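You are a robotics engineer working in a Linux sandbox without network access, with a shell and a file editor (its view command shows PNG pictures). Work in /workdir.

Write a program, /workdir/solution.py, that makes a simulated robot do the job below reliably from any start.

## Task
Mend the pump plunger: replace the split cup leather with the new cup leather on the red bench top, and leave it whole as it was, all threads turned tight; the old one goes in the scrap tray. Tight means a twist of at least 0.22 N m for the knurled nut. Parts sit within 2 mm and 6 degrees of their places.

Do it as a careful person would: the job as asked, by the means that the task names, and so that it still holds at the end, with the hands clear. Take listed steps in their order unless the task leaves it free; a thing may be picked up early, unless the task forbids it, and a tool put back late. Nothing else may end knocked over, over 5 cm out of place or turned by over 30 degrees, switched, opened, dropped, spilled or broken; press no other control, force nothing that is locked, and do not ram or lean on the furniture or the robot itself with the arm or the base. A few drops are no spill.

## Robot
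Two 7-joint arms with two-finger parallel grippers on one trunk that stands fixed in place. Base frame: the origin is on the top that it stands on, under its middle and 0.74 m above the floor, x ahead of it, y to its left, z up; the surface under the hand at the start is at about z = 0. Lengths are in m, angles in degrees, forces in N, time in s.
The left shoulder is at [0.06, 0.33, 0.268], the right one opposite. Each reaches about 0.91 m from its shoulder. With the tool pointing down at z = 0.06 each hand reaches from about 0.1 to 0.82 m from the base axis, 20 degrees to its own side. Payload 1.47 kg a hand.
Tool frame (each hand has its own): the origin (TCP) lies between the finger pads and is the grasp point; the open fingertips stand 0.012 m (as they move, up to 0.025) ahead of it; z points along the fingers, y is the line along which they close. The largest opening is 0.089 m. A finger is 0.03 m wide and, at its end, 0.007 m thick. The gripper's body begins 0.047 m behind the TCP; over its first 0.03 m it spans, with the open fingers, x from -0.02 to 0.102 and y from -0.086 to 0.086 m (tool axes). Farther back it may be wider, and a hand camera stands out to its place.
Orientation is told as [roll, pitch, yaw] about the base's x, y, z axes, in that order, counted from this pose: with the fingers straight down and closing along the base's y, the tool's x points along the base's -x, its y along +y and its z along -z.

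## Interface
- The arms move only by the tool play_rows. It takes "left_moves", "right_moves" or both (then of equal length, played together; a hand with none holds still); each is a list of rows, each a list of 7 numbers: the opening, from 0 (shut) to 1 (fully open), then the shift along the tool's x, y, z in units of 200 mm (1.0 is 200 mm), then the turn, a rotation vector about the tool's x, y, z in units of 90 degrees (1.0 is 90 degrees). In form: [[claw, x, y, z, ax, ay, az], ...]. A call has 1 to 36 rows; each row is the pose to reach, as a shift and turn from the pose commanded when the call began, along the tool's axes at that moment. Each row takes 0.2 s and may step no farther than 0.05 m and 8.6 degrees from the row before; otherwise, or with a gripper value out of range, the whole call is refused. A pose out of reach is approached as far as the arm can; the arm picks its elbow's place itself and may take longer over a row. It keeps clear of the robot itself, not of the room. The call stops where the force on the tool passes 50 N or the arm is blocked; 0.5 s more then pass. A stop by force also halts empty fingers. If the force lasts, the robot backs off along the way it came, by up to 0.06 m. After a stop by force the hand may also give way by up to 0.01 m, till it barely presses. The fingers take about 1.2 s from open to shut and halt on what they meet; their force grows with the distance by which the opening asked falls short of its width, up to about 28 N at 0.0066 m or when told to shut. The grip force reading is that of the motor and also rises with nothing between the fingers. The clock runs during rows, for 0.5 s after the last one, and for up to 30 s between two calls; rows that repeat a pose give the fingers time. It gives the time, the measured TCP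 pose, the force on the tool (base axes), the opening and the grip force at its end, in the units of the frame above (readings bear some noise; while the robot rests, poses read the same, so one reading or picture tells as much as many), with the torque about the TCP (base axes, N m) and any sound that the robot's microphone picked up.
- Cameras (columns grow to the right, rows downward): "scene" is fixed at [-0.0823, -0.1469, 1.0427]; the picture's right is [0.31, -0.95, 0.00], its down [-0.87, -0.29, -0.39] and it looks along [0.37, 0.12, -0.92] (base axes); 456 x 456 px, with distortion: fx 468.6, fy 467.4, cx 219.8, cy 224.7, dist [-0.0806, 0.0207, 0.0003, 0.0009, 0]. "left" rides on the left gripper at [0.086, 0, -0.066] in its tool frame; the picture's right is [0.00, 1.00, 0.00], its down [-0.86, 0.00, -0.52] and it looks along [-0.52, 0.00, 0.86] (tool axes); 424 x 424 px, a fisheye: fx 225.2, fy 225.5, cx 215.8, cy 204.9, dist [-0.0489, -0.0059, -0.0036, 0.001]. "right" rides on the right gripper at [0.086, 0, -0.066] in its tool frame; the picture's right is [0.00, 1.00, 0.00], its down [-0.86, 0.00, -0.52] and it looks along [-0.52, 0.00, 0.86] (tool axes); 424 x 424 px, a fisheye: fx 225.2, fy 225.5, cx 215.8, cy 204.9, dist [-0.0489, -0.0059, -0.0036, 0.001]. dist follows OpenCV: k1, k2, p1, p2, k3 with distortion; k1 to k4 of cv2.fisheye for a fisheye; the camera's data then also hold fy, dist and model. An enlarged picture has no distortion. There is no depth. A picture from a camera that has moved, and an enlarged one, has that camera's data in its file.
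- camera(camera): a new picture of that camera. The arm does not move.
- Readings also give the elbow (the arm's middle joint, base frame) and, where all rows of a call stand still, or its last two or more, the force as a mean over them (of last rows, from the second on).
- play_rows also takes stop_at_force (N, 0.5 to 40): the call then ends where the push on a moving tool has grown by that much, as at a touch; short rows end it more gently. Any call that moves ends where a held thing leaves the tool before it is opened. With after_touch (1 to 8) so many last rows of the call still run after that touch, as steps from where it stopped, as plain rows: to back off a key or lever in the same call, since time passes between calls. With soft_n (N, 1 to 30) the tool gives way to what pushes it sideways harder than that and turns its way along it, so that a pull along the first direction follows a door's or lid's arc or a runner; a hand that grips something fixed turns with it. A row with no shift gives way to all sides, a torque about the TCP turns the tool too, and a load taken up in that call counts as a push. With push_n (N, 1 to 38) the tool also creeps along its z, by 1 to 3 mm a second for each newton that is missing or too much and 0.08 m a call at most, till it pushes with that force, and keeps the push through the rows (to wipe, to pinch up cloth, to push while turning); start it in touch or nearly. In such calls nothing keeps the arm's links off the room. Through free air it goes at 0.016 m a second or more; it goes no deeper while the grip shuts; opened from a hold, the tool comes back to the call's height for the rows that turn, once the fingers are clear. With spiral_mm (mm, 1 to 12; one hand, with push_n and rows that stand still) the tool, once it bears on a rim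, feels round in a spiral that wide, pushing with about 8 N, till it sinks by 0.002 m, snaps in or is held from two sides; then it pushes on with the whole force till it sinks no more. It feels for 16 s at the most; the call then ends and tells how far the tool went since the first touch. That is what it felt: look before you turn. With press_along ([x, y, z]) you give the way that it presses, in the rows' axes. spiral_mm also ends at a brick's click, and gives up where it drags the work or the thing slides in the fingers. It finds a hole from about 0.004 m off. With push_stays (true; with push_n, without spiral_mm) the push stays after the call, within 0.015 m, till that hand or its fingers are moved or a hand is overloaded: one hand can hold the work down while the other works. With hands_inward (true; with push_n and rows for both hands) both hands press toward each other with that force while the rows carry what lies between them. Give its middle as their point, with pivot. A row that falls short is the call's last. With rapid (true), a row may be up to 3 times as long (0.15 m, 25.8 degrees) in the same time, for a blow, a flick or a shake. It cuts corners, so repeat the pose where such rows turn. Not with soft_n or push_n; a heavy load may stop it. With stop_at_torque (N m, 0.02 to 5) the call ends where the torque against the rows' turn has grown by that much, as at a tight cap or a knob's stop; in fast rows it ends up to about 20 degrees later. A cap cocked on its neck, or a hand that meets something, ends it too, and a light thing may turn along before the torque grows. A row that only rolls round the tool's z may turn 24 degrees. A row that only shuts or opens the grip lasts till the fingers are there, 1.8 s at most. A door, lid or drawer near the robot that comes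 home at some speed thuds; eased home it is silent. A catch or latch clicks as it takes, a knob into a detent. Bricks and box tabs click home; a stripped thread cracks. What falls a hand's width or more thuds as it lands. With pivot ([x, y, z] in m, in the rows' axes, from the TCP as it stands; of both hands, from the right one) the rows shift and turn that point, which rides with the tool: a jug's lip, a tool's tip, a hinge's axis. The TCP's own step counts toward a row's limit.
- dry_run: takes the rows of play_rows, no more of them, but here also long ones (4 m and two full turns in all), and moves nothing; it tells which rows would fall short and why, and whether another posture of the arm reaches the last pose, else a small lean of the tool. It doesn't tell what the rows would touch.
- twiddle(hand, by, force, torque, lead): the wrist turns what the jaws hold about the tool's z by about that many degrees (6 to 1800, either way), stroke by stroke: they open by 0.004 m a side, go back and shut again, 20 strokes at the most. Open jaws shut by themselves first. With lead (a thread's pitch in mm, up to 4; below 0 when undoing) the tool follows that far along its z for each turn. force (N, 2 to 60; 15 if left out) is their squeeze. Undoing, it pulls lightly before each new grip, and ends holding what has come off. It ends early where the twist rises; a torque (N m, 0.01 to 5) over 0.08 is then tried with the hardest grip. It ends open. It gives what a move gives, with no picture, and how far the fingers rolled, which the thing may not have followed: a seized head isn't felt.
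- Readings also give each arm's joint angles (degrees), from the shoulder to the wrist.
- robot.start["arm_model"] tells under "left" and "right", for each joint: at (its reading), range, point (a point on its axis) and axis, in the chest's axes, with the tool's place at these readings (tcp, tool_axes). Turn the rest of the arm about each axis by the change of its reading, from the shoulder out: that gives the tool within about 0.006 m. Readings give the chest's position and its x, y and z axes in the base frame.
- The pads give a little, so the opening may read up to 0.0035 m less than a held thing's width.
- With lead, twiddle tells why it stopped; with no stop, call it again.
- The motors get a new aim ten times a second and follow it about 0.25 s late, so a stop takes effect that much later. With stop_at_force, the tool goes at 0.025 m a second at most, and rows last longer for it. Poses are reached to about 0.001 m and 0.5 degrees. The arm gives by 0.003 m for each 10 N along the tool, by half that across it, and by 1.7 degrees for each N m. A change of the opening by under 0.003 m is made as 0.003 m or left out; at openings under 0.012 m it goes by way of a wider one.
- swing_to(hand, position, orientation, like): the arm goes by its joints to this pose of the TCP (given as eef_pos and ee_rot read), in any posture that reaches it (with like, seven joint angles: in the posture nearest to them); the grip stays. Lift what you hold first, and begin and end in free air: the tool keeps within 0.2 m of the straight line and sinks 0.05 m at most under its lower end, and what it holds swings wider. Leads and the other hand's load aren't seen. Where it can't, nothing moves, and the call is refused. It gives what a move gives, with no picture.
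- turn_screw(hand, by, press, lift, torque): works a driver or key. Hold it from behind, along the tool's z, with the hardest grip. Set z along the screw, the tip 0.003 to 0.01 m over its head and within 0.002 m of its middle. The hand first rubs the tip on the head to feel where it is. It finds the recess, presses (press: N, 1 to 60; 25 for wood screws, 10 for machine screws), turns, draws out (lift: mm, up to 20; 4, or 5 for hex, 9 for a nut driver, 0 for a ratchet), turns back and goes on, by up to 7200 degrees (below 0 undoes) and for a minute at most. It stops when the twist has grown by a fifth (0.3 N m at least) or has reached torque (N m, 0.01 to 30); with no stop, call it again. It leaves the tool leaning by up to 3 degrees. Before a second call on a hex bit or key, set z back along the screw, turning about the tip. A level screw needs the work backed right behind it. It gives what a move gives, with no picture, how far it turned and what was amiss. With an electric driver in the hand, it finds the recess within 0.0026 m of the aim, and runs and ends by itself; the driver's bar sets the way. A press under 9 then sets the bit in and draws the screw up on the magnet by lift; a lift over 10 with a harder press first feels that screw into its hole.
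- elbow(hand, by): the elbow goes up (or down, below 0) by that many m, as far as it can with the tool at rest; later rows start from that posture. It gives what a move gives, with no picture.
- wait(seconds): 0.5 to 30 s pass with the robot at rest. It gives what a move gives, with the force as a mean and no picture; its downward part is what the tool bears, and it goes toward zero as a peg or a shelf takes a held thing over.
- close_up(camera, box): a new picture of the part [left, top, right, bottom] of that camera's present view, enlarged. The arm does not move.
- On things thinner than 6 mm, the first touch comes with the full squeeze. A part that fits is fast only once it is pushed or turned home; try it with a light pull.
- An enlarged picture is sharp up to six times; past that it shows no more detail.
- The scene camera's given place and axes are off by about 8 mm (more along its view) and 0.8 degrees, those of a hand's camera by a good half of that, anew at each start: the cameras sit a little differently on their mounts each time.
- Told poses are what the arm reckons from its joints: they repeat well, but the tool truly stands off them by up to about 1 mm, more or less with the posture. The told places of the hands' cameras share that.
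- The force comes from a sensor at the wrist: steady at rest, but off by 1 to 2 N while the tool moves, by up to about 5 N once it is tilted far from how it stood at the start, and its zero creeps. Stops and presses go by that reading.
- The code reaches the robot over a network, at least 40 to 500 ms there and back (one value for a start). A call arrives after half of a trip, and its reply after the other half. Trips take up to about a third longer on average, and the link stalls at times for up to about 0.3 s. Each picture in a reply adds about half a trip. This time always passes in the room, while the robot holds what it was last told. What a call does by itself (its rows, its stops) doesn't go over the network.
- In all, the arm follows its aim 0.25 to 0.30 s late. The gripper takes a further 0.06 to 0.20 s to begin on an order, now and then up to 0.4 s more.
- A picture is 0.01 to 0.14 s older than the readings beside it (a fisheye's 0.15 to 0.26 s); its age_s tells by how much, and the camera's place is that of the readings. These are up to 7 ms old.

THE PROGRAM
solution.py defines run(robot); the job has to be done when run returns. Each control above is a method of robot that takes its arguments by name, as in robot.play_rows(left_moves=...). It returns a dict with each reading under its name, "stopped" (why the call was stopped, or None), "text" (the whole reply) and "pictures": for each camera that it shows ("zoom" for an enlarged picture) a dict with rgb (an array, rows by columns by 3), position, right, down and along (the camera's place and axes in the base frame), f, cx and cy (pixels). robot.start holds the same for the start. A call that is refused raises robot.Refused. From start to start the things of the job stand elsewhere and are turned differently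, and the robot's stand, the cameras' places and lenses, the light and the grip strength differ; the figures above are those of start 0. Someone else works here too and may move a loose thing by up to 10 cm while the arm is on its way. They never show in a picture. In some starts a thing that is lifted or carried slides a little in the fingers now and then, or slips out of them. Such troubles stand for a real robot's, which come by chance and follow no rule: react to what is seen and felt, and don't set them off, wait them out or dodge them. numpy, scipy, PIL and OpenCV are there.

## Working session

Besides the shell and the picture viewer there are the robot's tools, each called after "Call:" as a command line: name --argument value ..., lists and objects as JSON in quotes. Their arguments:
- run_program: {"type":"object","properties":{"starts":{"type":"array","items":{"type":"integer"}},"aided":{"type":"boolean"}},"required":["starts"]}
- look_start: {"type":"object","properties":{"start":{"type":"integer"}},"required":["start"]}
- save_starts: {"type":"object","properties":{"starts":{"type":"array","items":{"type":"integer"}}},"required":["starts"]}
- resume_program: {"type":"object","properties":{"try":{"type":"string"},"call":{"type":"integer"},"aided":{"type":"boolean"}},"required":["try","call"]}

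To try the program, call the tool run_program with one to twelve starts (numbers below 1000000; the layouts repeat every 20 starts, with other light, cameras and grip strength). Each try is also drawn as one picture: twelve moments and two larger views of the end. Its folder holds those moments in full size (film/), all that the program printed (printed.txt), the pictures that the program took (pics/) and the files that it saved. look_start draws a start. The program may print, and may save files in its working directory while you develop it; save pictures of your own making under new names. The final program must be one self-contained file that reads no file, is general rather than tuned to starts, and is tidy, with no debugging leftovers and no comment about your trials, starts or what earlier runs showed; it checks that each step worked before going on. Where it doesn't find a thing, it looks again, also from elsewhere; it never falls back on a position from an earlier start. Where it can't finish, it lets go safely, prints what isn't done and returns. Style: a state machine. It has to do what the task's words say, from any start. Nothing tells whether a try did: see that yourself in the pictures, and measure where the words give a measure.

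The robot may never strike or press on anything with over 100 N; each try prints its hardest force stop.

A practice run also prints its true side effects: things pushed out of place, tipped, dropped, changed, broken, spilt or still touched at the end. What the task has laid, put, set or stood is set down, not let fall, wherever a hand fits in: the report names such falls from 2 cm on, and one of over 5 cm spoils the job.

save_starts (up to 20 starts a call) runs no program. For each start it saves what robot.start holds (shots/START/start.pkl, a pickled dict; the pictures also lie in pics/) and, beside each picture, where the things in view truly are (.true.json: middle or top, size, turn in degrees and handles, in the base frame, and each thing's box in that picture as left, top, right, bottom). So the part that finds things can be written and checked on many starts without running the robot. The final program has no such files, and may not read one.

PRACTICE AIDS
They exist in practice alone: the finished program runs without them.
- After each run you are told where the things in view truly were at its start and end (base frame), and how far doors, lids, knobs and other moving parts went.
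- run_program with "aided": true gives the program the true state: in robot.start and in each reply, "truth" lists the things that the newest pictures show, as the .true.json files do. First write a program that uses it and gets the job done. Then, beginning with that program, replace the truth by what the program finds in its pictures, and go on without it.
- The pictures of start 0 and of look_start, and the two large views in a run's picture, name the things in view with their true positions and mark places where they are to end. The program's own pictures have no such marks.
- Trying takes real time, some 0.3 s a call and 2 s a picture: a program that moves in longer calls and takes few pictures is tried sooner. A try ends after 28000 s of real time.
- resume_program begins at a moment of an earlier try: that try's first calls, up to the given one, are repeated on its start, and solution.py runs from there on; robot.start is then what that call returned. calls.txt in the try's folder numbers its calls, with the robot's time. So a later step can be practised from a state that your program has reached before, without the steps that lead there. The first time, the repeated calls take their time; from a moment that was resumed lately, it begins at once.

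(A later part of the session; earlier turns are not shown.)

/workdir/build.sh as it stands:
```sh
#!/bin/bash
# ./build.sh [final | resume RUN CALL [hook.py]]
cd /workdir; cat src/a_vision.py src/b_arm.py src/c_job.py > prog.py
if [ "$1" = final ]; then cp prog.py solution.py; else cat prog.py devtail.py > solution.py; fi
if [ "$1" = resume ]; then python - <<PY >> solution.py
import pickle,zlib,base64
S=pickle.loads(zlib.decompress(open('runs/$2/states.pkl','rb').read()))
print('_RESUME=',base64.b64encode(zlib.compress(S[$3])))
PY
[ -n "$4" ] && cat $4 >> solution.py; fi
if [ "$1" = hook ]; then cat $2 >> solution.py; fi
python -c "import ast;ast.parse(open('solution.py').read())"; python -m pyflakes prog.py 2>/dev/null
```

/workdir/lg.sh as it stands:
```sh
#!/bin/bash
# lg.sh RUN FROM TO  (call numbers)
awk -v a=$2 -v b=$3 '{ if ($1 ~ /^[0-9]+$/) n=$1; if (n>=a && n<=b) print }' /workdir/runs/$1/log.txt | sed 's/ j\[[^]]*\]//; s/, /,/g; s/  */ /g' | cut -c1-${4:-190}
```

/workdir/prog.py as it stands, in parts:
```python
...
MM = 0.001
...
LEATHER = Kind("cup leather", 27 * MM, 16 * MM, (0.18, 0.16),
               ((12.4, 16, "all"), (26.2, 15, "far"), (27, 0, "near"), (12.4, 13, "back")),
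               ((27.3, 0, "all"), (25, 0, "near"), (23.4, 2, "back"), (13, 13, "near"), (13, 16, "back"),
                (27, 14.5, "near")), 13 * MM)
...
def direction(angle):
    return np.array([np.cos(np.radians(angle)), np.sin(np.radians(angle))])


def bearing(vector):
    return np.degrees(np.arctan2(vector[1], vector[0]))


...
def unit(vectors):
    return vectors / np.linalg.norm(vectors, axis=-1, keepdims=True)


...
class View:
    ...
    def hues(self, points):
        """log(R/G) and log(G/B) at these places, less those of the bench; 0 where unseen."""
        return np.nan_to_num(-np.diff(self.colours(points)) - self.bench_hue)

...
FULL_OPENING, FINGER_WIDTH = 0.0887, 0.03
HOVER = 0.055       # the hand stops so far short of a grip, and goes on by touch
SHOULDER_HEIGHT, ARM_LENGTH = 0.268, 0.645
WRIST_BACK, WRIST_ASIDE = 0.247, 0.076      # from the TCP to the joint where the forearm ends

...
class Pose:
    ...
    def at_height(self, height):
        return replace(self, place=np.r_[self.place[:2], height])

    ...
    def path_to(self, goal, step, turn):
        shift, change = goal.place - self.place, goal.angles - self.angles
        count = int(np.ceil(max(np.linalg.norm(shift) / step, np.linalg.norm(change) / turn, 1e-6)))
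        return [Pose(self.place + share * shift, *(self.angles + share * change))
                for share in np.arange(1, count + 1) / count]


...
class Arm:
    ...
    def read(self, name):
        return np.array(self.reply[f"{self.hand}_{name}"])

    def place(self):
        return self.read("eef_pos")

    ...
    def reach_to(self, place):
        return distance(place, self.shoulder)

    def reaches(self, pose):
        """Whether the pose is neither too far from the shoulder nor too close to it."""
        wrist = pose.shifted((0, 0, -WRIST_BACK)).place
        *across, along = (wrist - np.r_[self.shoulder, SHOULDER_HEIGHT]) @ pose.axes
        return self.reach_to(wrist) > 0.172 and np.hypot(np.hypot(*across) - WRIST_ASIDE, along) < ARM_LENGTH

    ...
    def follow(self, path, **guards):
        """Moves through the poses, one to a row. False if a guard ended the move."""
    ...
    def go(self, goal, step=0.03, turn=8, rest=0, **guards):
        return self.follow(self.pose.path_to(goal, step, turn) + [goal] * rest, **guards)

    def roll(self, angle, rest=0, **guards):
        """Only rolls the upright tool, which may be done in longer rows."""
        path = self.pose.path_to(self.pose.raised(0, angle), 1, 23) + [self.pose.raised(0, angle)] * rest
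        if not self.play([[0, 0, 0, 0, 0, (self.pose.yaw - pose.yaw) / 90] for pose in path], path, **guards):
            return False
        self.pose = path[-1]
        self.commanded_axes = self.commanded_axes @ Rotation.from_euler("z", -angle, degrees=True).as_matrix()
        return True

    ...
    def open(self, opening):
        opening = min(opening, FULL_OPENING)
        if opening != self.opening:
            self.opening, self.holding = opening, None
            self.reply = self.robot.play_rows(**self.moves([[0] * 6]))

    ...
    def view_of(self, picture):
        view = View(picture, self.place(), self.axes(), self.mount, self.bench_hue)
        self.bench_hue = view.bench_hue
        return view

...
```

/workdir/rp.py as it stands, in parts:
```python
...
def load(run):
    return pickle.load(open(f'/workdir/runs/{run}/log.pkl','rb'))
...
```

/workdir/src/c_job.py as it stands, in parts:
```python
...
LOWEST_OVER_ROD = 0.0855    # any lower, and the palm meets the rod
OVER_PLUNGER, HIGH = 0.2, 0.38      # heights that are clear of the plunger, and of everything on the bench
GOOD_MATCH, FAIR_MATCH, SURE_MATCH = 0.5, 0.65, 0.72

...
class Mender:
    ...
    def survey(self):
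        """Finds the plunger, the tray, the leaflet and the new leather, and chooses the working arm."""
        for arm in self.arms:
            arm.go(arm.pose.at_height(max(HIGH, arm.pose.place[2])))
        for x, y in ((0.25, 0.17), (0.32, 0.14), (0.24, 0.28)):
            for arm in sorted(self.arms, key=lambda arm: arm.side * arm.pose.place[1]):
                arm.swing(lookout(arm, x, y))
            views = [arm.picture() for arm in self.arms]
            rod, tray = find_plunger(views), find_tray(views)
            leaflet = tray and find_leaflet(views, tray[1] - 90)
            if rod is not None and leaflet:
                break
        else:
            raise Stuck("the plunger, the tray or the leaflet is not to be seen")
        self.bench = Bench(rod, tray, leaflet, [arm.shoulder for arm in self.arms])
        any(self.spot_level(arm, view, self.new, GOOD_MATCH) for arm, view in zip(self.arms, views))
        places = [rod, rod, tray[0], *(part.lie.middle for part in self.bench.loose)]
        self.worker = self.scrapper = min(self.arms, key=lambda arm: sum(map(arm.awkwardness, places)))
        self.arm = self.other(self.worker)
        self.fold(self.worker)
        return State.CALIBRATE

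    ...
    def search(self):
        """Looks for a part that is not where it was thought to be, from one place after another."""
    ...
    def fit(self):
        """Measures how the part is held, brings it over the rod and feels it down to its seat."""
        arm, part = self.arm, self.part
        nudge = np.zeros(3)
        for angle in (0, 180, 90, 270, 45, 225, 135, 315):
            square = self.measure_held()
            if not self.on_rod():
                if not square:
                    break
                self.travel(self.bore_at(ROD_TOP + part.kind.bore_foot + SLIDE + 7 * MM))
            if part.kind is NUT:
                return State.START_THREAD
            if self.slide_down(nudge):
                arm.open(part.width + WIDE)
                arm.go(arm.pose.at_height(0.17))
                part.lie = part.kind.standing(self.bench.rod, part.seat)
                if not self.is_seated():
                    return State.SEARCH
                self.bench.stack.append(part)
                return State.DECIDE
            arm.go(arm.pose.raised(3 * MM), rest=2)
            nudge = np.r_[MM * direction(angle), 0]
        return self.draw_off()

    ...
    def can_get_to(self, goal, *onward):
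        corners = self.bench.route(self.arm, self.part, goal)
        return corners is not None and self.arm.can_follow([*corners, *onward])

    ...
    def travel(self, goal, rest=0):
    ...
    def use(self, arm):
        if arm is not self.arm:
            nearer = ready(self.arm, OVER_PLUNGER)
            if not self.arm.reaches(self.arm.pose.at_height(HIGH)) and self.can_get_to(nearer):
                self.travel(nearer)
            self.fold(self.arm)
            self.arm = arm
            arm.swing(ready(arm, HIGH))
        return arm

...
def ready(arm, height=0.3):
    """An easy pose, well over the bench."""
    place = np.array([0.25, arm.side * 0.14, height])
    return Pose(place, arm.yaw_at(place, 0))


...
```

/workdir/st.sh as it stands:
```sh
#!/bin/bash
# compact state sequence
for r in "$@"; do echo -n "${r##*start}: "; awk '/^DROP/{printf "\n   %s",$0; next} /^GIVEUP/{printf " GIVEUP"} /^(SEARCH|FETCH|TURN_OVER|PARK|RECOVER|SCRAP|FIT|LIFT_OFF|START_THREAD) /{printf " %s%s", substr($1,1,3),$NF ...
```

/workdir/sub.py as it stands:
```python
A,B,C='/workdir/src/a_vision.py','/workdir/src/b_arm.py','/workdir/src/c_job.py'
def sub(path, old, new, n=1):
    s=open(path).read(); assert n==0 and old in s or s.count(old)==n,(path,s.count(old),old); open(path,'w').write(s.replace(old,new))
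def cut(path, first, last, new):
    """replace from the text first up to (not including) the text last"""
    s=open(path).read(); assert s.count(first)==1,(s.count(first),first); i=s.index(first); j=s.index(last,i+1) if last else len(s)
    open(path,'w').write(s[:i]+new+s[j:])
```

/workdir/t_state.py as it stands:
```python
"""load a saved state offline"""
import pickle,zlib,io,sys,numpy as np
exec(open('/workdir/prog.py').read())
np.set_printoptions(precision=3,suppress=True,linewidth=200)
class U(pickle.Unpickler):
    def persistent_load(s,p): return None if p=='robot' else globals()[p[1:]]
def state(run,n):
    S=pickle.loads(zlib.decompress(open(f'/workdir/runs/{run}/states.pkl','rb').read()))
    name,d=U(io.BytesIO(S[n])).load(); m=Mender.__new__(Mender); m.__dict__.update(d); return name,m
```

Call:
run_program --starts '[3100,3121,3144,3165,3186,3207,3228,3250,3272,3293,3316,3339]'

```text
start 3100: the program ran to its end; ended at 600 s after 339 calls; force stops 0; side effects: none; picture: runs/031_start3100/film.png
truly, at the start (base frame, m): cup leather middle [0.078, 0.111, 0.008], turned 87.0 degrees; brass spacer middle [0.22, -0.05, 0.085], turned -90.0 degrees; cup leather middle [0.22, -0.05, 0.094], turned -90.0 degrees; iron follower middle [0.22, -0.05, 0.109], turned -90.0 degrees; fibre washer middle [0.22, -0.05, 0.119], turned -90.0 degrees; knurled nut middle [0.22, -0.05, 0.129], turned -90.0 degrees; split cup leather middle [0.22, -0.05, 0.064], turned -90.0 degrees; plunger scrap top [0.23, -0.25, 0.004], turned -90.0 degrees; plunger leaflet middle [0.501, 0.054, 0.133], turned -97.0 degrees; scrap tray middle [0.23, -0.25, 0.014], turned -90.0 degrees
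truly, at the end (base frame, m): cup leather middle [0.22, -0.05, 0.064], turned 93.0 degrees; brass spacer middle [0.22, -0.05, 0.085], turned -91.0 degrees; cup leather middle [0.22, -0.05, 0.094], turned -93.0 degrees; iron follower middle [0.22, -0.05, 0.109], turned -93.0 degrees; fibre washer middle [0.22, -0.05, 0.119], turned -45.0 degrees; knurled nut middle [0.22, -0.05, 0.129], turned 47.0 degrees; split cup leather middle [0.229, -0.252, 0.012], turned -144.0 degrees; plunger scrap top [0.23, -0.25, 0.004], turned -90.0 degrees; scrap tray middle [0.23, -0.25, 0.014], turned -90.0 degrees; plunger leaflet middle [0.501, 0.054, 0.133], turned -97.0 degrees
The plunger is mended.

start 3121: the program ran to its end; ended at 583 s after 327 calls; force stops 0; side effects: none; picture: runs/031_start3121/film.png
truly, at the start (base frame, m): cup leather middle [0.357, 0.334, 0.008], turned -137.0 degrees; brass spacer middle [0.332, 0.163, 0.085], turned -135.0 degrees; cup leather middle [0.332, 0.163, 0.094], turned -135.0 degrees; iron follower middle [0.332, 0.163, 0.109], turned -135.0 degrees; fibre washer middle [0.332, 0.163, 0.119], turned -135.0 degrees; knurled nut middle [0.332, 0.163, 0.129], turned -135.0 degrees; split cup leather middle [0.332, 0.163, 0.064], turned -135.0 degrees; plunger scrap top [0.198, 0.014, 0.004], turned -135.0 degrees; plunger leaflet middle [0.57, 0.079, 0.133], turned -120.0 degrees; scrap tray middle [0.198, 0.014, 0.014], turned -135.0 degrees
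truly, at the end (base frame, m): cup leather middle [0.332, 0.163, 0.064], turned 158.0 degrees; brass spacer middle [0.333, 0.163, 0.085], turned -136.0 degrees; cup leather middle [0.333, 0.162, 0.094], turned -137.0 degrees; iron follower middle [0.333, 0.162, 0.109], turned -99.0 degrees; fibre washer middle [0.333, 0.162, 0.119], turned -141.0 degrees; knurled nut middle [0.332, 0.163, 0.129], turned 6.0 degrees; split cup leather middle [0.2, 0.009, 0.012], turned -150.0 degrees; plunger scrap top [0.198, 0.014, 0.004], turned -135.0 degrees; plunger leaflet middle [0.57, 0.079, 0.133], turned -120.0 degrees; scrap tray middle [0.198, 0.014, 0.014], turned -135.0 degrees
The plunger is mended.

start 3144: the program ran to its end; ended at 608 s after 345 calls; force stops 0; side effects: none; picture: runs/031_start3144/film.png
truly, at the start (base frame, m): cup leather middle [0.298, 0.232, 0.008], turned -129.0 degrees; brass spacer middle [0.262, 0.092, 0.085], turned -135.0 degrees; cup leather middle [0.262, 0.092, 0.094], turned -135.0 degrees; iron follower middle [0.262, 0.092, 0.109], turned -135.0 degrees; fibre washer middle [0.262, 0.092, 0.119], turned -135.0 degrees; knurled nut middle [0.262, 0.092, 0.129], turned -135.0 degrees; split cup leather middle [0.262, 0.092, 0.064], turned -135.0 degrees; plunger scrap top [0.127, -0.057, 0.004], turned -135.0 degrees; plunger leaflet middle [0.53, 0.05, 0.133], turned -139.0 degrees; scrap tray middle [0.127, -0.057, 0.014], turned -135.0 degrees
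truly, at the end (base frame, m): cup leather middle [0.261, 0.092, 0.064], turned 151.0 degrees; brass spacer middle [0.262, 0.092, 0.085], turned -137.0 degrees; cup leather middle [0.262, 0.092, 0.094], turned -138.0 degrees; iron follower middle [0.262, 0.092, 0.109], turned -119.0 degrees; fibre washer middle [0.262, 0.091, 0.119], turned -141.0 degrees; knurled nut middle [0.262, 0.092, 0.129], turned 9.0 degrees; split cup leather middle [0.134, -0.057, 0.012], turned -135.0 degrees; plunger scrap top [0.127, -0.057, 0.004], turned -135.0 degrees; plunger leaflet middle [0.53, 0.05, 0.133], turned -139.0 degrees; scrap tray middle [0.127, -0.057, 0.014], turned -135.0 degrees
The plunger is mended.

start 3165: the program ran to its end; ended at 613 s after 352 calls; force stops 0; side effects: none; picture: runs/031_start3165/film.png
truly, at the start (base frame, m): cup leather middle [0.377, 0.213, 0.008], turned -169.0 degrees; brass spacer middle [0.262, 0.092, 0.085], turned -135.0 degrees; cup leather middle [0.262, 0.092, 0.094], turned -135.0 degrees; iron follower middle [0.262, 0.092, 0.109], turned -135.0 degrees; fibre washer middle [0.262, 0.092, 0.119], turned -135.0 degrees; knurled nut middle [0.262, 0.092, 0.129], turned -135.0 degrees; split cup leather middle [0.262, 0.092, 0.064], turned -135.0 degrees; plunger scrap top [0.127, -0.057, 0.004], turned -135.0 degrees; plunger leaflet middle [0.566, -0.018, 0.133], turned -156.0 degrees
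truly, at the end (base frame, m): cup leather middle [0.262, 0.092, 0.064], turned 141.0 degrees; brass spacer middle [0.262, 0.092, 0.085], turned -147.0 degrees; cup leather middle [0.262, 0.092, 0.094], turned -137.0 degrees; iron follower middle [0.262, 0.091, 0.109], turned -139.0 degrees; fibre washer middle [0.262, 0.091, 0.119], turned -142.0 degrees; knurled nut middle [0.262, 0.092, 0.129], turned 9.0 degrees; split cup leather middle [0.127, -0.057, 0.012], turned -135.0 degrees; plunger scrap top [0.127, -0.057, 0.004], turned -135.0 degrees; scrap tray middle [0.127, -0.057, 0.014], turned -135.0 degrees; plunger leaflet middle [0.566, -0.018, 0.133], turned -156.0 degrees
The plunger is mended.

start 3186: the program ran to its end; ended at 662 s after 337 calls; force stops 0; side effects: none; picture: runs/031_start3186/film.png
truly, at the start (base frame, m): cup leather middle [0.221, 0.094, 0.008], turned -147.0 degrees; brass spacer middle [0.27, -0.1, 0.085], turned -90.0 degrees; cup leather middle [0.27, -0.1, 0.094], turned -90.0 degrees; iron follower middle [0.27, -0.1, 0.109], turned -90.0 degrees; fibre washer middle [0.27, -0.1, 0.119], turned -90.0 degrees; knurled nut middle [0.27, -0.1, 0.129], turned -90.0 degrees; split cup leather middle [0.27, -0.1, 0.064], turned -90.0 degrees; plunger scrap top [0.28, -0.3, 0.004], turned -90.0 degrees; plunger leaflet middle [0.522, 0.047, 0.133], turned -106.0 degrees; scrap tray middle [0.28, -0.3, 0.014], turned -90.0 degrees
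truly, at the end (base frame, m): cup leather middle [0.27, -0.1, 0.064], turned -169.0 degrees; brass spacer middle [0.27, -0.1, 0.085], turned -92.0 degrees; cup leather middle [0.27, -0.1, 0.094], turned -93.0 degrees; iron follower middle [0.27, -0.099, 0.109], turned -103.0 degrees; fibre washer middle [0.271, -0.1, 0.119], turned -94.0 degrees; knurled nut middle [0.27, -0.1, 0.129], turned 62.0 degrees; split cup leather middle [0.277, -0.297, 0.012], turned -139.0 degrees; plunger scrap top [0.28, -0.3, 0.004], turned -90.0 degrees; scrap tray middle [0.28, -0.3, 0.014], turned -90.0 degrees; plunger leaflet middle [0.522, 0.047, 0.133], turned -106.0 degrees
The plunger is mended.

start 3207: the program ran to its end; ended at 556 s after 309 calls; force stops 0; side effects: none; picture: runs/031_start3207/film.png
truly, at the start (base frame, m): cup leather middle [0.112, 0.073, 0.008], turned -53.0 degrees; brass spacer middle [0.22, 0.0, 0.085], turned -90.0 degrees; cup leather middle [0.22, 0.0, 0.094], turned -90.0 degrees; iron follower middle [0.22, 0.0, 0.109], turned -90.0 degrees; fibre washer middle [0.22, 0.0, 0.119], turned -90.0 degrees; knurled nut middle [0.22, 0.0, 0.129], turned -90.0 degrees; split cup leather middle [0.22, 0.0, 0.064], turned -90.0 degrees; plunger scrap top [0.23, -0.2, 0.004], turned -90.0 degrees; plunger leaflet middle [0.512, 0.159, 0.133], turned -90.0 degrees; scrap tray middle [0.23, -0.2, 0.014], turned -90.0 degrees
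truly, at the end (base frame, m): cup leather middle [0.22, 0.0, 0.064], turned -52.0 degrees; brass spacer middle [0.22, 0.0, 0.085], turned -92.0 degrees; cup leather middle [0.221, 0.0, 0.094], turned -103.0 degrees; iron follower middle [0.221, 0.0, 0.109], turned -94.0 degrees; fibre washer middle [0.22, 0.0, 0.119], turned -96.0 degrees; knurled nut middle [0.22, 0.0, 0.129], turned 54.0 degrees; split cup leather middle [0.233, -0.204, 0.012], turned -148.0 degrees; plunger scrap top [0.23, -0.2, 0.004], turned -90.0 degrees; scrap tray middle [0.23, -0.2, 0.014], turned -90.0 degrees; plunger leaflet middle [0.512, 0.159, 0.133], turned -90.0 degrees
The plunger is mended.

start 3228: the program ran to its end; ended at 586 s after 320 calls; force stops 0; side effects: none; picture: runs/031_start3228/film.png
truly, at the start (base frame, m): cup leather middle [0.291, 0.157, 0.008], turned -163.0 degrees; brass spacer middle [0.22, 0.05, 0.085], turned -90.0 degrees; cup leather middle [0.22, 0.05, 0.094], turned -90.0 degrees; iron follower middle [0.22, 0.05, 0.109], turned -90.0 degrees; fibre washer middle [0.22, 0.05, 0.119], turned -90.0 degrees; knurled nut middle [0.22, 0.05, 0.129], turned -90.0 degrees; split cup leather middle [0.22, 0.05, 0.064], turned -90.0 degrees; plunger scrap top [0.23, -0.15, 0.004], turned -90.0 degrees; plunger leaflet middle [0.535, 0.123, 0.133], turned -92.0 degrees; scrap tray middle [0.23, -0.15, 0.014], turned -90.0 degrees
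truly, at the end (base frame, m): cup leather middle [0.22, 0.05, 0.064], turned 109.0 degrees; brass spacer middle [0.22, 0.05, 0.085], turned -93.0 degrees; cup leather middle [0.22, 0.05, 0.094], turned -38.0 degrees; iron follower middle [0.221, 0.05, 0.109], turned -134.0 degrees; fibre washer middle [0.22, 0.049, 0.119], turned -93.0 degrees; knurled nut middle [0.22, 0.05, 0.129], turned 63.0 degrees; split cup leather middle [0.232, -0.156, 0.012], turned -51.0 degrees; plunger scrap top [0.23, -0.15, 0.004], turned -90.0 degrees; scrap tray middle [0.23, -0.15, 0.014], turned -90.0 degrees; plunger leaflet middle [0.535, 0.123, 0.133], turned -92.0 degrees
The plunger is mended.

start 3250: the program ran to its end; ended at 796 s after 393 calls; force stops 0; side effects: none; picture: runs/031_start3250/film.png
truly, at the start (base frame, m): cup leather middle [0.215, 0.216, 0.008], turned -170.0 degrees; brass spacer middle [0.22, 0.05, 0.085], turned -90.0 degrees; cup leather middle [0.22, 0.05, 0.094], turned -90.0 degrees; iron follower middle [0.22, 0.05, 0.109], turned -90.0 degrees; fibre washer middle [0.22, 0.05, 0.119], turned -90.0 degrees; knurled nut middle [0.22, 0.05, 0.129], turned -90.0 degrees; split cup leather middle [0.22, 0.05, 0.064], turned -90.0 degrees; plunger scrap top [0.23, -0.15, 0.004], turned -90.0 degrees; plunger leaflet middle [0.5, 0.087, 0.133], turned -77.0 degrees; scrap tray middle [0.23, -0.15, 0.014], turned -90.0 degrees
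truly, at the end (base frame, m): cup leather middle [0.22, 0.05, 0.064], turned 38.0 degrees; brass spacer middle [0.22, 0.05, 0.085], turned -102.0 degrees; cup leather middle [0.22, 0.05, 0.094], turned -97.0 degrees; iron follower middle [0.22, 0.049, 0.109], turned -84.0 degrees; fibre washer middle [0.22, 0.049, 0.119], turned -102.0 degrees; knurled nut middle [0.22, 0.05, 0.129], turned -106.0 degrees; split cup leather middle [0.227, -0.148, 0.012], turned -51.0 degrees; plunger scrap top [0.23, -0.15, 0.004], turned -90.0 degrees; plunger leaflet middle [0.5, 0.087, 0.133], turned -77.0 degrees; scrap tray middle [0.23, -0.15, 0.014], turned -90.0 degrees
The knurled nut left the fingers.
The plunger is mended.

start 3272: the program ran to its end; ended at 573 s after 313 calls; force stops 0; side effects: none; picture: runs/031_start3272/film.png
truly, at the start (base frame, m): cup leather middle [0.24, -0.012, 0.008], turned -149.0 degrees; brass spacer middle [0.32, -0.15, 0.085], turned -90.0 degrees; cup leather middle [0.32, -0.15, 0.094], turned -90.0 degrees; iron follower middle [0.32, -0.15, 0.109], turned -90.0 degrees; fibre washer middle [0.32, -0.15, 0.119], turned -90.0 degrees; knurled nut middle [0.32, -0.15, 0.129], turned -90.0 degrees; split cup leather middle [0.32, -0.15, 0.064], turned -90.0 degrees; plunger scrap top [0.33, -0.35, 0.004], turned -90.0 degrees; plunger leaflet middle [0.597, -0.185, 0.133], turned -73.0 degrees; scrap tray middle [0.33, -0.35, 0.014], turned -90.0 degrees
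truly, at the end (base frame, m): cup leather middle [0.32, -0.15, 0.064], turned 163.0 degrees; brass spacer middle [0.32, -0.15, 0.085], turned -92.0 degrees; cup leather middle [0.321, -0.15, 0.094], turned -63.0 degrees; iron follower middle [0.32, -0.15, 0.109], turned -84.0 degrees; fibre washer middle [0.321, -0.15, 0.119], turned -96.0 degrees; knurled nut middle [0.32, -0.15, 0.129], turned 58.0 degrees; split cup leather middle [0.332, -0.354, 0.012], turned -129.0 degrees; plunger scrap top [0.33, -0.35, 0.004], turned -90.0 degrees; plunger leaflet middle [0.597, -0.185, 0.133], turned -73.0 degrees; scrap tray middle [0.33, -0.35, 0.014], turned -90.0 degrees
The plunger is mended.

start 3293: the program ran to its end; ended at 598 s after 344 calls; force stops 0; side effects: none; picture: runs/031_start3293/film.png
truly, at the start (base frame, m): cup leather middle [0.208, 0.207, 0.008], turned -94.0 degrees; brass spacer middle [0.22, 0.05, 0.085], turned -90.0 degrees; cup leather middle [0.22, 0.05, 0.094], turned -90.0 degrees; iron follower middle [0.22, 0.05, 0.109], turned -90.0 degrees; fibre washer middle [0.22, 0.05, 0.119], turned -90.0 degrees; knurled nut middle [0.22, 0.05, 0.129], turned -90.0 degrees; split cup leather middle [0.22, 0.05, 0.064], turned -90.0 degrees; plunger scrap top [0.23, -0.15, 0.004], turned -90.0 degrees; plunger leaflet middle [0.541, 0.226, 0.133], turned -80.0 degrees; scrap tray middle [0.23, -0.15, 0.014], turned -90.0 degrees
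truly, at the end (base frame, m): cup leather middle [0.22, 0.05, 0.064], turned 131.0 degrees; brass spacer middle [0.221, 0.05, 0.085], turned -136.0 degrees; cup leather middle [0.22, 0.05, 0.094], turned -92.0 degrees; iron follower middle [0.22, 0.049, 0.109], turned -93.0 degrees; fibre washer middle [0.221, 0.049, 0.119], turned -77.0 degrees; knurled nut middle [0.22, 0.05, 0.129], turned 61.0 degrees; split cup leather middle [0.231, -0.151, 0.012], turned -50.0 degrees; plunger scrap top [0.23, -0.15, 0.004], turned -90.0 degrees; scrap tray middle [0.23, -0.15, 0.014], turned -90.0 degrees; plunger leaflet middle [0.541, 0.226, 0.133], turned -80.0 degrees
The plunger is mended.

start 3316: the program ran to its end; ended at 590 s after 347 calls; force stops 0; side effects: none; picture: runs/031_start3316/film.png
truly, at the start (base frame, m): cup leather middle [0.204, 0.236, 0.008], turned -39.0 degrees; brass spacer middle [0.262, 0.092, 0.085], turned -135.0 degrees; cup leather middle [0.262, 0.092, 0.094], turned -135.0 degrees; iron follower middle [0.262, 0.092, 0.109], turned -135.0 degrees; fibre washer middle [0.262, 0.092, 0.119], turned -135.0 degrees; knurled nut middle [0.262, 0.092, 0.129], turned -135.0 degrees; split cup leather middle [0.262, 0.092, 0.064], turned -135.0 degrees; plunger scrap top [0.127, -0.057, 0.004], turned -135.0 degrees; plunger leaflet middle [0.548, 0.004, 0.133], turned -151.0 degrees; scrap tray middle [0.127, -0.057, 0.014], turned -135.0 degrees
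truly, at the end (base frame, m): cup leather middle [0.262, 0.092, 0.064], turned 97.0 degrees; brass spacer middle [0.262, 0.092, 0.085], turned -133.0 degrees; cup leather middle [0.262, 0.092, 0.094], turned -131.0 degrees; iron follower middle [0.262, 0.092, 0.109], turned -138.0 degrees; fibre washer middle [0.262, 0.092, 0.119], turned -139.0 degrees; knurled nut middle [0.262, 0.092, 0.129], turned 2.0 degrees; split cup leather middle [0.124, -0.057, 0.012], turned 147.0 degrees; plunger scrap top [0.127, -0.057, 0.004], turned -135.0 degrees; scrap tray middle [0.127, -0.057, 0.014], turned -135.0 degrees; plunger leaflet middle [0.548, 0.004, 0.133], turned -151.0 degrees
The plunger is mended.

start 3339: the program ran to its end; ended at 671 s after 323 calls; force stops 0; side effects: none; picture: runs/031_start3339/film.png
truly, at the start (base frame, m): cup leather middle [0.471, 0.197, 0.008], turned 109.0 degrees; brass spacer middle [0.332, 0.163, 0.085], turned -135.0 degrees; cup leather middle [0.332, 0.163, 0.094], turned -135.0 degrees; iron follower middle [0.332, 0.163, 0.109], turned -135.0 degrees; fibre washer middle [0.332, 0.163, 0.119], turned -135.0 degrees; knurled nut middle [0.332, 0.163, 0.129], turned -135.0 degrees; split cup leather middle [0.332, 0.163, 0.064], turned -135.0 degrees; plunger scrap top [0.198, 0.014, 0.004], turned -135.0 degrees; plunger leaflet middle [0.58, 0.065, 0.133], turned -139.0 degrees; scrap tray middle [0.198, 0.014, 0.014], turned -135.0 degrees
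truly, at the end (base frame, m): cup leather middle [0.332, 0.162, 0.064], turned 47.0 degrees; brass spacer middle [0.332, 0.163, 0.085], turned -137.0 degrees; cup leather middle [0.332, 0.162, 0.094], turned -148.0 degrees; iron follower middle [0.333, 0.163, 0.109], turned -140.0 degrees; fibre washer middle [0.333, 0.163, 0.119], turned -142.0 degrees; knurled nut middle [0.332, 0.163, 0.129], turned 19.0 degrees; split cup leather middle [0.202, 0.011, 0.012], turned -149.0 degrees; plunger scrap top [0.198, 0.014, 0.004], turned -135.0 degrees; plunger leaflet middle [0.58, 0.065, 0.133], turned -139.0 degrees; scrap tray middle [0.198, 0.014, 0.014], turned -135.0 degrees
The plunger is mended.
```

```bash
cd /workdir; ./st.sh runs/031_start3250 runs/031_start3100 runs/031_start3165 runs/031_start3316; n=$(grep -B3 "^SEARCH knurled" runs/031_start3250/log.txt | grep "^SEARCH" | head -1 | awk '{print $NF}'); ./lg.sh 031_start3250 $((n-4)) $((n+3)) 200
cat > tmp/h.py <<'E'
import glob,pickle,re
exec(open('/workdir/t_state.py').read())
for f in sorted(glob.glob('runs/029_*/log.txt')+glob.glob('runs/03[01]_*/log.txt')):
    run=f.split('/')[1]; T=open(f).read()
    n=int(re.search(r'^DECIDE\s+@ (\d+)',T,re.M).group(1)); name,m=state(run,n)
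    st,L,F=pickle.load(open(f'runs/{run}/log.pkl','rb')); arm=m.worker
    pic=L[n-1][2]['pictures'][arm.hand]; view=arm.view_of(pic); rod=m.bench.rod; facing=bearing(view.position[:2]-rod)
    red=[np.median(view.hues(np.array([[np.r_[rod+LEATHER.radius*direction(facing+a),s+h] for a in range(-40,41,10)] for h in (0.005,0.008)])).sum(-1)) for s in (0.056,0.086)]
    held=[len(re.findall('FIT held',blk)) for blk in re.findall(r'^FIT .*?(?=^[A-Z])',T,re.M|re.S)]
    mins={k:min([x[4] for x in F if x[1]==k] or [0]) for k in ('fit_held',)}
    seated=[float(x) for x in re.findall(r'FIT level .* m ([\d.]+) c [\d.]+\nDECIDE',T)]
    Fm=max(np.linalg.norm(r[h+'_ft_force']) for _,_,r in L if 'left_ft_force' in r for h in ('left','right'))
    print(run[-4:],np.round(red,2),held,round(mins['fit_held'],2),'F',round(Fm),'cal',re.findall(r'CAL .* ([\d.]+)\n',T)[-1])
E
python tmp/h.py
```

```text
3250:  PAR113 LIF118 PAR123 LIF128 PAR133 LIF138 PAR143 LIF149 PAR154 LIF159 SCR164 FET174 SEA178 FET185 FIT193 FET207 FIT214 FET222 FIT229 FET245 FIT252 FET259 FIT266 FET273 FIT280 SEA282 FET289 TUR296 PAR306 FET311 FIT321 STA323
3100:  PAR113 LIF118 PAR123 LIF128 PAR133 LIF138 PAR143 LIF148 PAR153 LIF158 SCR164 FET175 FIT182 FET198 FIT205 FET214 FIT222 FET229 FIT237 FET244 SEA250 FET257 FIT264 FET271 FIT278 STA280
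3165:  PAR113 LIF118 PAR123 LIF128 PAR133 LIF138 PAR143 LIF148 PAR153 LIF158 SCR163 FET174 FIT180 FET200 FIT208 FET216 FIT223 FET239 FIT246 FET259 FIT266 FET273 FIT280 STA282
3316:  PAR107 LIF113 PAR119 LIF124 PAR130 LIF135 PAR141 LIF146 PAR152 LIF157 SCR163 FET173 PAR190 FET195 FIT202 FET212 FIT219 FET229 FIT236 FET245 FIT252 FET261 FIT268 FET277 FIT284 STA286
 278 [554.5] l p[0.3199,-0.0291,0.0269] r[0.1,0.1,125.8] F[0.3,0.5,-0.3] Mz0.0 g0.0508 [6] E r-0.1 t0.1 z0.5
 279 [556.1] l p[0.3197,-0.0289,0.0265] r[0.1,0.1,125.8] F[0.2,0.6,-0.2] Mz0.01 g0.0397 
 280 [558.1] l p[0.3199,-0.0293,0.0469] r[0.1,0.2,125.8] F[0.0,0.1,-1.0] Mz0.0 g0.0397 [15] E r0.0 t-0.1 z0.5
FIT knurled nut @ 280
 281 close_up
 FIT held knurled nut [320.2,-29.8,29.0] t 0 az -7 exp [319.9,-29.4,28.5] m 0.9 c 1.0
 282 [560.8] l p[0.3193,-0.029,0.1732] r[0.1,0.2,125.8] F[0.2,-0.1,0.0] Mz-0.01 g0.0067 stopped in row 6 (left hand): the held thing left the tool; the commanded pose is now the measured one 
SEARCH knurled nut @ 282
 283 [562.6] l p[0.3192,-0.0291,0.1732] r[0.1,0.1,125.8] F[0.1,-0.1,0.0] Mz-0.01 g0.0508 
 284 [564.6] l p[0.3192,-0.029,0.2004] r[0.1,0.2,125.8] F[-0.1,0.3,-0.1] Mz0.0 g0.0508 [20] E r-0.1 t-0.1 z0.4
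 285 [566.2] l p[0.3192,-0.0291,0.2003] r[0.1,0.2,125.8] F[-0.1,0.2,-0.2] Mz0.0 g0.0888 
2000 [-0.15  0.59] [1, 1, 1, 1, 1, 1] 0.75 F 8 cal 0.35
2001 [-0.13  0.59] [1, 1, 1, 1, 1, 1] 0.83 F 6 cal 0.38
2002 [-0.08  0.58] [1, 1, 1, 1, 1, 1] 0.84 F 5 cal 0.31
2003 [-0.06  0.63] [1, 1, 4, 1, 1, 1, 1] 0.71 F 6 cal 0.38
2004 [-0.09  0.62] [1, 1, 1, 4, 3, 1, 1] 0.76 F 8 cal 0.45
2005 [-0.1   0.55] [1, 1, 1, 1, 1, 1] 0.85 F 6 cal 0.47
2006 [-0.12  0.56] [1, 1, 1, 1, 1, 1] 0.75 F 6 cal 0.39
2007 [-0.09  0.62] [5, 1, 1, 1, 1, 1] 0.81 F 6 cal 0.48
2008 [-0.12  0.56] [2, 1, 1, 3, 1, 1] 0.7 F 6 cal 0.51
2009 [-0.16  0.58] [3, 1, 3, 1, 1, 1] 0.77 F 7 cal 0.39
2010 [-0.13  0.52] [1, 1, 1, 1, 1, 1] 0.86 F 5 cal 0.41
2011 [-0.11  0.61] [3] 0.77 F 6 cal 0.45
2012 [-0.18  0.53] [1, 1, 1, 1, 1, 1] 0.69 F 6 cal 0.47
2013 [-0.1   0.61] [3, 1, 1, 1, 1, 1, 1] 0.79 F 6 cal 0.32
2014 [-0.06  0.63] [1, 1, 1, 1, 1, 1] 0.67 F 6 cal 0.29
2015 [-0.1   0.62] [1, 1, 1, 1, 1, 1] 0.77 F 6 cal 0.36
2016 [-0.1   0.61] [1, 1, 1, 1, 1, 1] 0.75 F 6 cal 0.37
2017 [-0.17  0.52] [1, 1, 3, 3, 1, 1] 0.69 F 7 cal 0.38
2018 [-0.21  0.51] [1, 1, 3, 4, 1, 1] 0.75 F 6 cal 0.42
2019 [-0.25  0.43] [3, 1, 3, 3, 1, 1] 0.68 F 6 cal 0.57
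2022 [-0.11  0.58] [3, 1, 1, 1, 1, 1] 0.74 F 6 cal 0.39
2023 [-0.17  0.6 ] [1, 1, 1, 1, 1, 1] 0.89 F 6 cal 0.33
2029 [-0.04  0.56] [1, 1, 5, 1, 1, 1] 0.75 F 8 cal 0.47
2031 [-0.09  0.6 ] [1, 1, 5, 1, 1, 1] 0.73 F 6 cal 0.33
3100 [-0.13  0.56] [3, 1, 1, 1, 1, 1] 0.75 F 6 cal 0.27
3121 [-0.13  0.53] [3, 1, 3, 1, 1, 1] 0.77 F 6 cal 0.37
3144 [-0.15  0.48] [3, 3, 3, 1, 1, 1, 1] 0.6 F 8 cal 0.52
3165 [-0.11  0.52] [4, 1, 4, 3, 1, 1] 0.75 F 6 cal 0.38
3186 [-0.14  0.6 ] [7, 1, 5, 1, 1, 1] 0.7 F 9 cal 0.34
3207 [-0.1  0.6] [1, 1, 1, 1, 1, 1] 0.83 F 6 cal 0.35
3228 [-0.13  0.49] [1, 1, 1, 1, 1, 1] 0.65 F 6 cal 0.55
3250 [-0.11  0.66] [3, 1, 4, 1, 1, 1, 1] 0.71 F 6 cal 0.36
3272 [-0.11  0.56] [1, 1, 1, 3, 1, 1] 0.84 F 6 cal 0.35
3293 [-0.09  0.64] [1, 1, 4, 1, 1, 1] 0.78 F 6 cal 0.38
3316 [-0.1   0.62] [1, 1, 1, 1, 1, 1] 0.78 F 5 cal 0.47
3339 [-0.25  0.41] [3, 1, 3, 1, 1, 1] 0.75 F 6 cal 0.49
```

```bash
cd /workdir; n=$(grep "^FIT " runs/031_start3186/log.txt | head -1 | awk '{print $NF}'); ./lg.sh 031_start3186 $n $((n+26)) 140; ./st.sh runs/031_start3144; grep -c . /dev/null; awk '/^FIT /{f=1} f' runs/031_start3144/log.txt | grep -n "SEARCH\|PARK" 
```

```text
 174 [339.8] r p[0.2211,0.0937,0.0447] r[-0.1,0.1,-110.4] F[0.1,0.0,-0.1] Mz-0.01 g0.0531 [15] E r0.2 t0.4 z0.3
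FIT cup leather @ 174
 175 close_up
 FIT held cup leather [221.0,93.6,28.1] t 0 az 90 exp [221.1,93.7,28.3] m 0.86 c 1.0
 176 [344.4] r p[0.2701,-0.0997,0.1715] r[0.0,-0.3,-132.6] F[0.3,0.3,0.0] Mz-0.01 g0.0531 E r0.2 t0.1 z-0.1
 177 [350.2] r p[0.2703,-0.0997,0.127] r[-0.2,0.3,-132.6] F[0.2,0.0,0.1] Mz-0.01 g0.0531 [4] STOP 26 E r0.3 t-0.0 z0.0
 178 [351.6] r p[0.2704,-0.0996,0.13] r[-0.2,0.3,-132.6] F[0.5,0.0,0.1] Mz-0.02 g0.0531 E r0.5 t-0.0 z0.0
 179 close_up
 FIT held cup leather [270.5,-99.3,113.8] t 1 az -133 exp [270.3,-99.5,113.4] m 0.8 c 0.99
 180 [354.2] r p[0.2706,-0.0999,0.1271] r[-0.2,0.3,-132.6] F[0.0,-0.2,0.5] Mz-0.01 g0.0531 [4] STOP 5 ( E r-0.1 t0.3 z0.0
 181 [355.6] r p[0.271,-0.0998,0.1298] r[-0.2,0.2,-132.6] F[-2.7,-0.8,-1.1] Mz-0.01 g0.0531 E r0.3 t0.1 z-0.3
 182 close_up
 FIT held cup leather [271.2,-99.5,113.6] t 1 az -116 exp [271.1,-99.6,113.6] m 0.81 c 0.99
 183 [358.2] r p[0.2696,-0.1,0.1268] r[-0.2,0.3,-132.6] F[0.7,-0.2,0.1] Mz-0.01 g0.0531 [4] STOP 5 ( E r0.7 t-0.6 z0.0
 184 [359.6] r p[0.2696,-0.0998,0.13] r[-0.2,0.3,-132.6] F[0.3,0.3,-0.5] Mz-0.01 g0.0531 E r0.8 t-0.4 z0.2
 185 close_up
 FIT held cup leather [269.5,-99.7,113.3] t 0 az -103 exp [269.8,-99.5,113.8] m 0.85 c 0.99
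 186 [362.2] r p[0.2699,-0.0994,0.1272] r[-0.1,0.3,-132.6] F[0.5,-0.3,0.4] Mz0.0 g0.0531 [4] STOP 5 ( E r-0.4 t-0.2 z0.0
 187 [363.6] r p[0.2702,-0.0993,0.1293] r[-0.1,0.1,-132.6] F[-0.3,-3.1,-0.7] Mz-0.02 g0.0531 E r-0.1 t-0.4 z-0.9
 188 close_up
 FIT held cup leather [270.0,-99.2,112.6] t 0 az 72 exp [270.1,-99.3,112.6] m 0.79 c 0.99
 189 [366.2] r p[0.2705,-0.1006,0.1269] r[-0.2,0.3,-132.6] F[-0.4,0.4,-0.1] Mz-0.01 g0.0531 [4] STOP 5 ( E r0.6 t0.1 z0.0
 190 [367.6] r p[0.2707,-0.1005,0.13] r[-0.2,0.3,-132.6] F[-0.1,0.3,-0.1] Mz-0.01 g0.0531 E r0.8 t-0.0 z0.1
 191 close_up
 FIT held cup leather [270.6,-100.4,113.4] t 0 az -167 exp [270.5,-100.3,113.3] m 0.83 c 1.0
 192 [370.2] r p[0.2704,-0.0996,0.1271] r[-0.1,0.3,-132.6] F[0.0,-0.3,0.4] Mz-0.01 g0.0531 [4] STOP 5 ( E r-0.5 t0.0 z0.0
 193 [371.6] r p[0.2702,-0.0994,0.1296] r[-0.1,0.2,-132.6] F[-0.2,-2.6,-0.8] Mz-0.01 g0.0531 E r-0.5 t0.3 z-0.5
 194 close_up
 FIT held cup leather [270.1,-99.1,113.1] t 1 az -158 exp [270.1,-99.3,113.0] m 0.75 c 0.99
 195 [378.1] r p[0.2698,-0.1001,0.0854] r[-0.2,0.3,-132.6] F[0.4,0.1,-0.1] Mz-0.01 g0.0531 [4] E r0.9 t0.2 z-0.1
 196 [379.6] r p[0.2697,-0.1002,0.0853] r[-0.2,0.3,-132.6] F[0.1,0.0,0.1] Mz-0.01 g0.0704 
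 197 [381.0] r p[0.2694,-0.1004,0.1703] r[0.1,0.1,-132.5] F[0.0,0.0,-0.2] Mz-0.02 g0.0704 E r0.4 t0.3 z0.3
 198 [382.4] r p[0.2703,-0.0993,0.1701] r[0.1,-0.1,-132.5] F[0.1,0.3,0.0] Mz-0.02 g0.0704 E r0.7 t0.2 z0.1
 199 close_up
 FIT level cup leather [270.0,-100.0,63.8] t 0 az 54 exp [269.9,-100.0,64.0] m 0.89 c 0.99
DECIDE cup leather @ 199
FETCH brass spacer @ 199
 200 [384.4] r p[0.2703,-0.0994,0.1701] r[0.1,-0.1,-132.5] F[0.1,0.3,-0.1] Mz-0.01 g0.0564 
3144:  PAR113 LIF118 PAR123 LIF128 PAR133 LIF138 PAR143 LIF148 PAR153 LIF158 SCR163 FET174 FIT180 FET193 FIT200 FET213 FIT220 FET233 FIT240 FET247 FIT254 FET261 FIT269 STA271 FIT273 STA275
0
```

```bash
cd /workdir; cat > tmp/e1.py <<'E'
from sub import *
sub(C,'''            nearer = ready(self.arm, OVER_PLUNGER)
            if not self.arm.reaches(self.arm.pose.at_height(HIGH)) and self.can_get_to(nearer):
                self.travel(nearer)
''','')
sub(C,"            arm.go(arm.pose.at_height(max(HIGH, arm.pose.place[2])))\n","            arm.rise()\n",2)
sub(C,'''OVER_PLUNGER, HIGH = 0.2, 0.38      # heights that are clear of the plunger, and of everything on the bench
''','')
sub(B,'''SHOULDER_HEIGHT, ARM_LENGTH''','''OVER_PLUNGER, HIGH = 0.2, 0.38      # heights that are clear of the plunger, and of everything on the bench
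SHOULDER_HEIGHT, ARM_LENGTH''')
sub(B,'''HOVER = 0.055       # the hand''','''HOVER = 0.055                       # the hand''')
sub(B,'''WRIST_BACK, WRIST_ASIDE = 0.247, 0.076      # from''','''WRIST_BACK, WRIST_ASIDE = 0.247, 0.076  # from''')
sub(B,'''    def roll(self, angle, rest=0, **guards):
''','''    def rise(self):
        """Lifts the hand over everything on the bench, and draws it in as far as that takes."""
        low, high = (self.pose.at_height(max(height, self.pose.place[2])) for height in (OVER_PLUNGER, HIGH))
        while not self.reaches(high) and self.reach_to(high.place) > 0.4:
            high = replace(high, place=high.place + 0.02 * unit(np.r_[self.shoulder - high.place[:2], 0]))
        self.follow(self.pose.path_to(low, 0.03, 8) + low.path_to(high, 0.03, 8))

    def roll(self, angle, rest=0, **guards):
''')
sub(C,"nudge = np.r_[MM * direction(angle), 0]","nudge = np.r_[0.8 * MM * direction(self.rod_yaw + angle), 0]")
E
PYTHONPATH=. python tmp/e1.py; ./build.sh; awk 'length>120' prog.py; grep -n "rise" src/c_job.py | head -8
```

```text
234:        self.nut_rise = 0.0
267:            arm.rise()
316:            rise = PITCH * 2 * STROKE / 360
317:            arm.go(arm.pose.raised(rise + 0.5 * MM))
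319:            self.nut_rise = min(self.nut_rise + rise, THREAD_LENGTH)
320:            if self.nut_rise == THREAD_LENGTH and not self.thread_holds():
386:            self.nut_rise = THREAD_LENGTH
488:            self.nut_rise = THREAD_LENGTH
```

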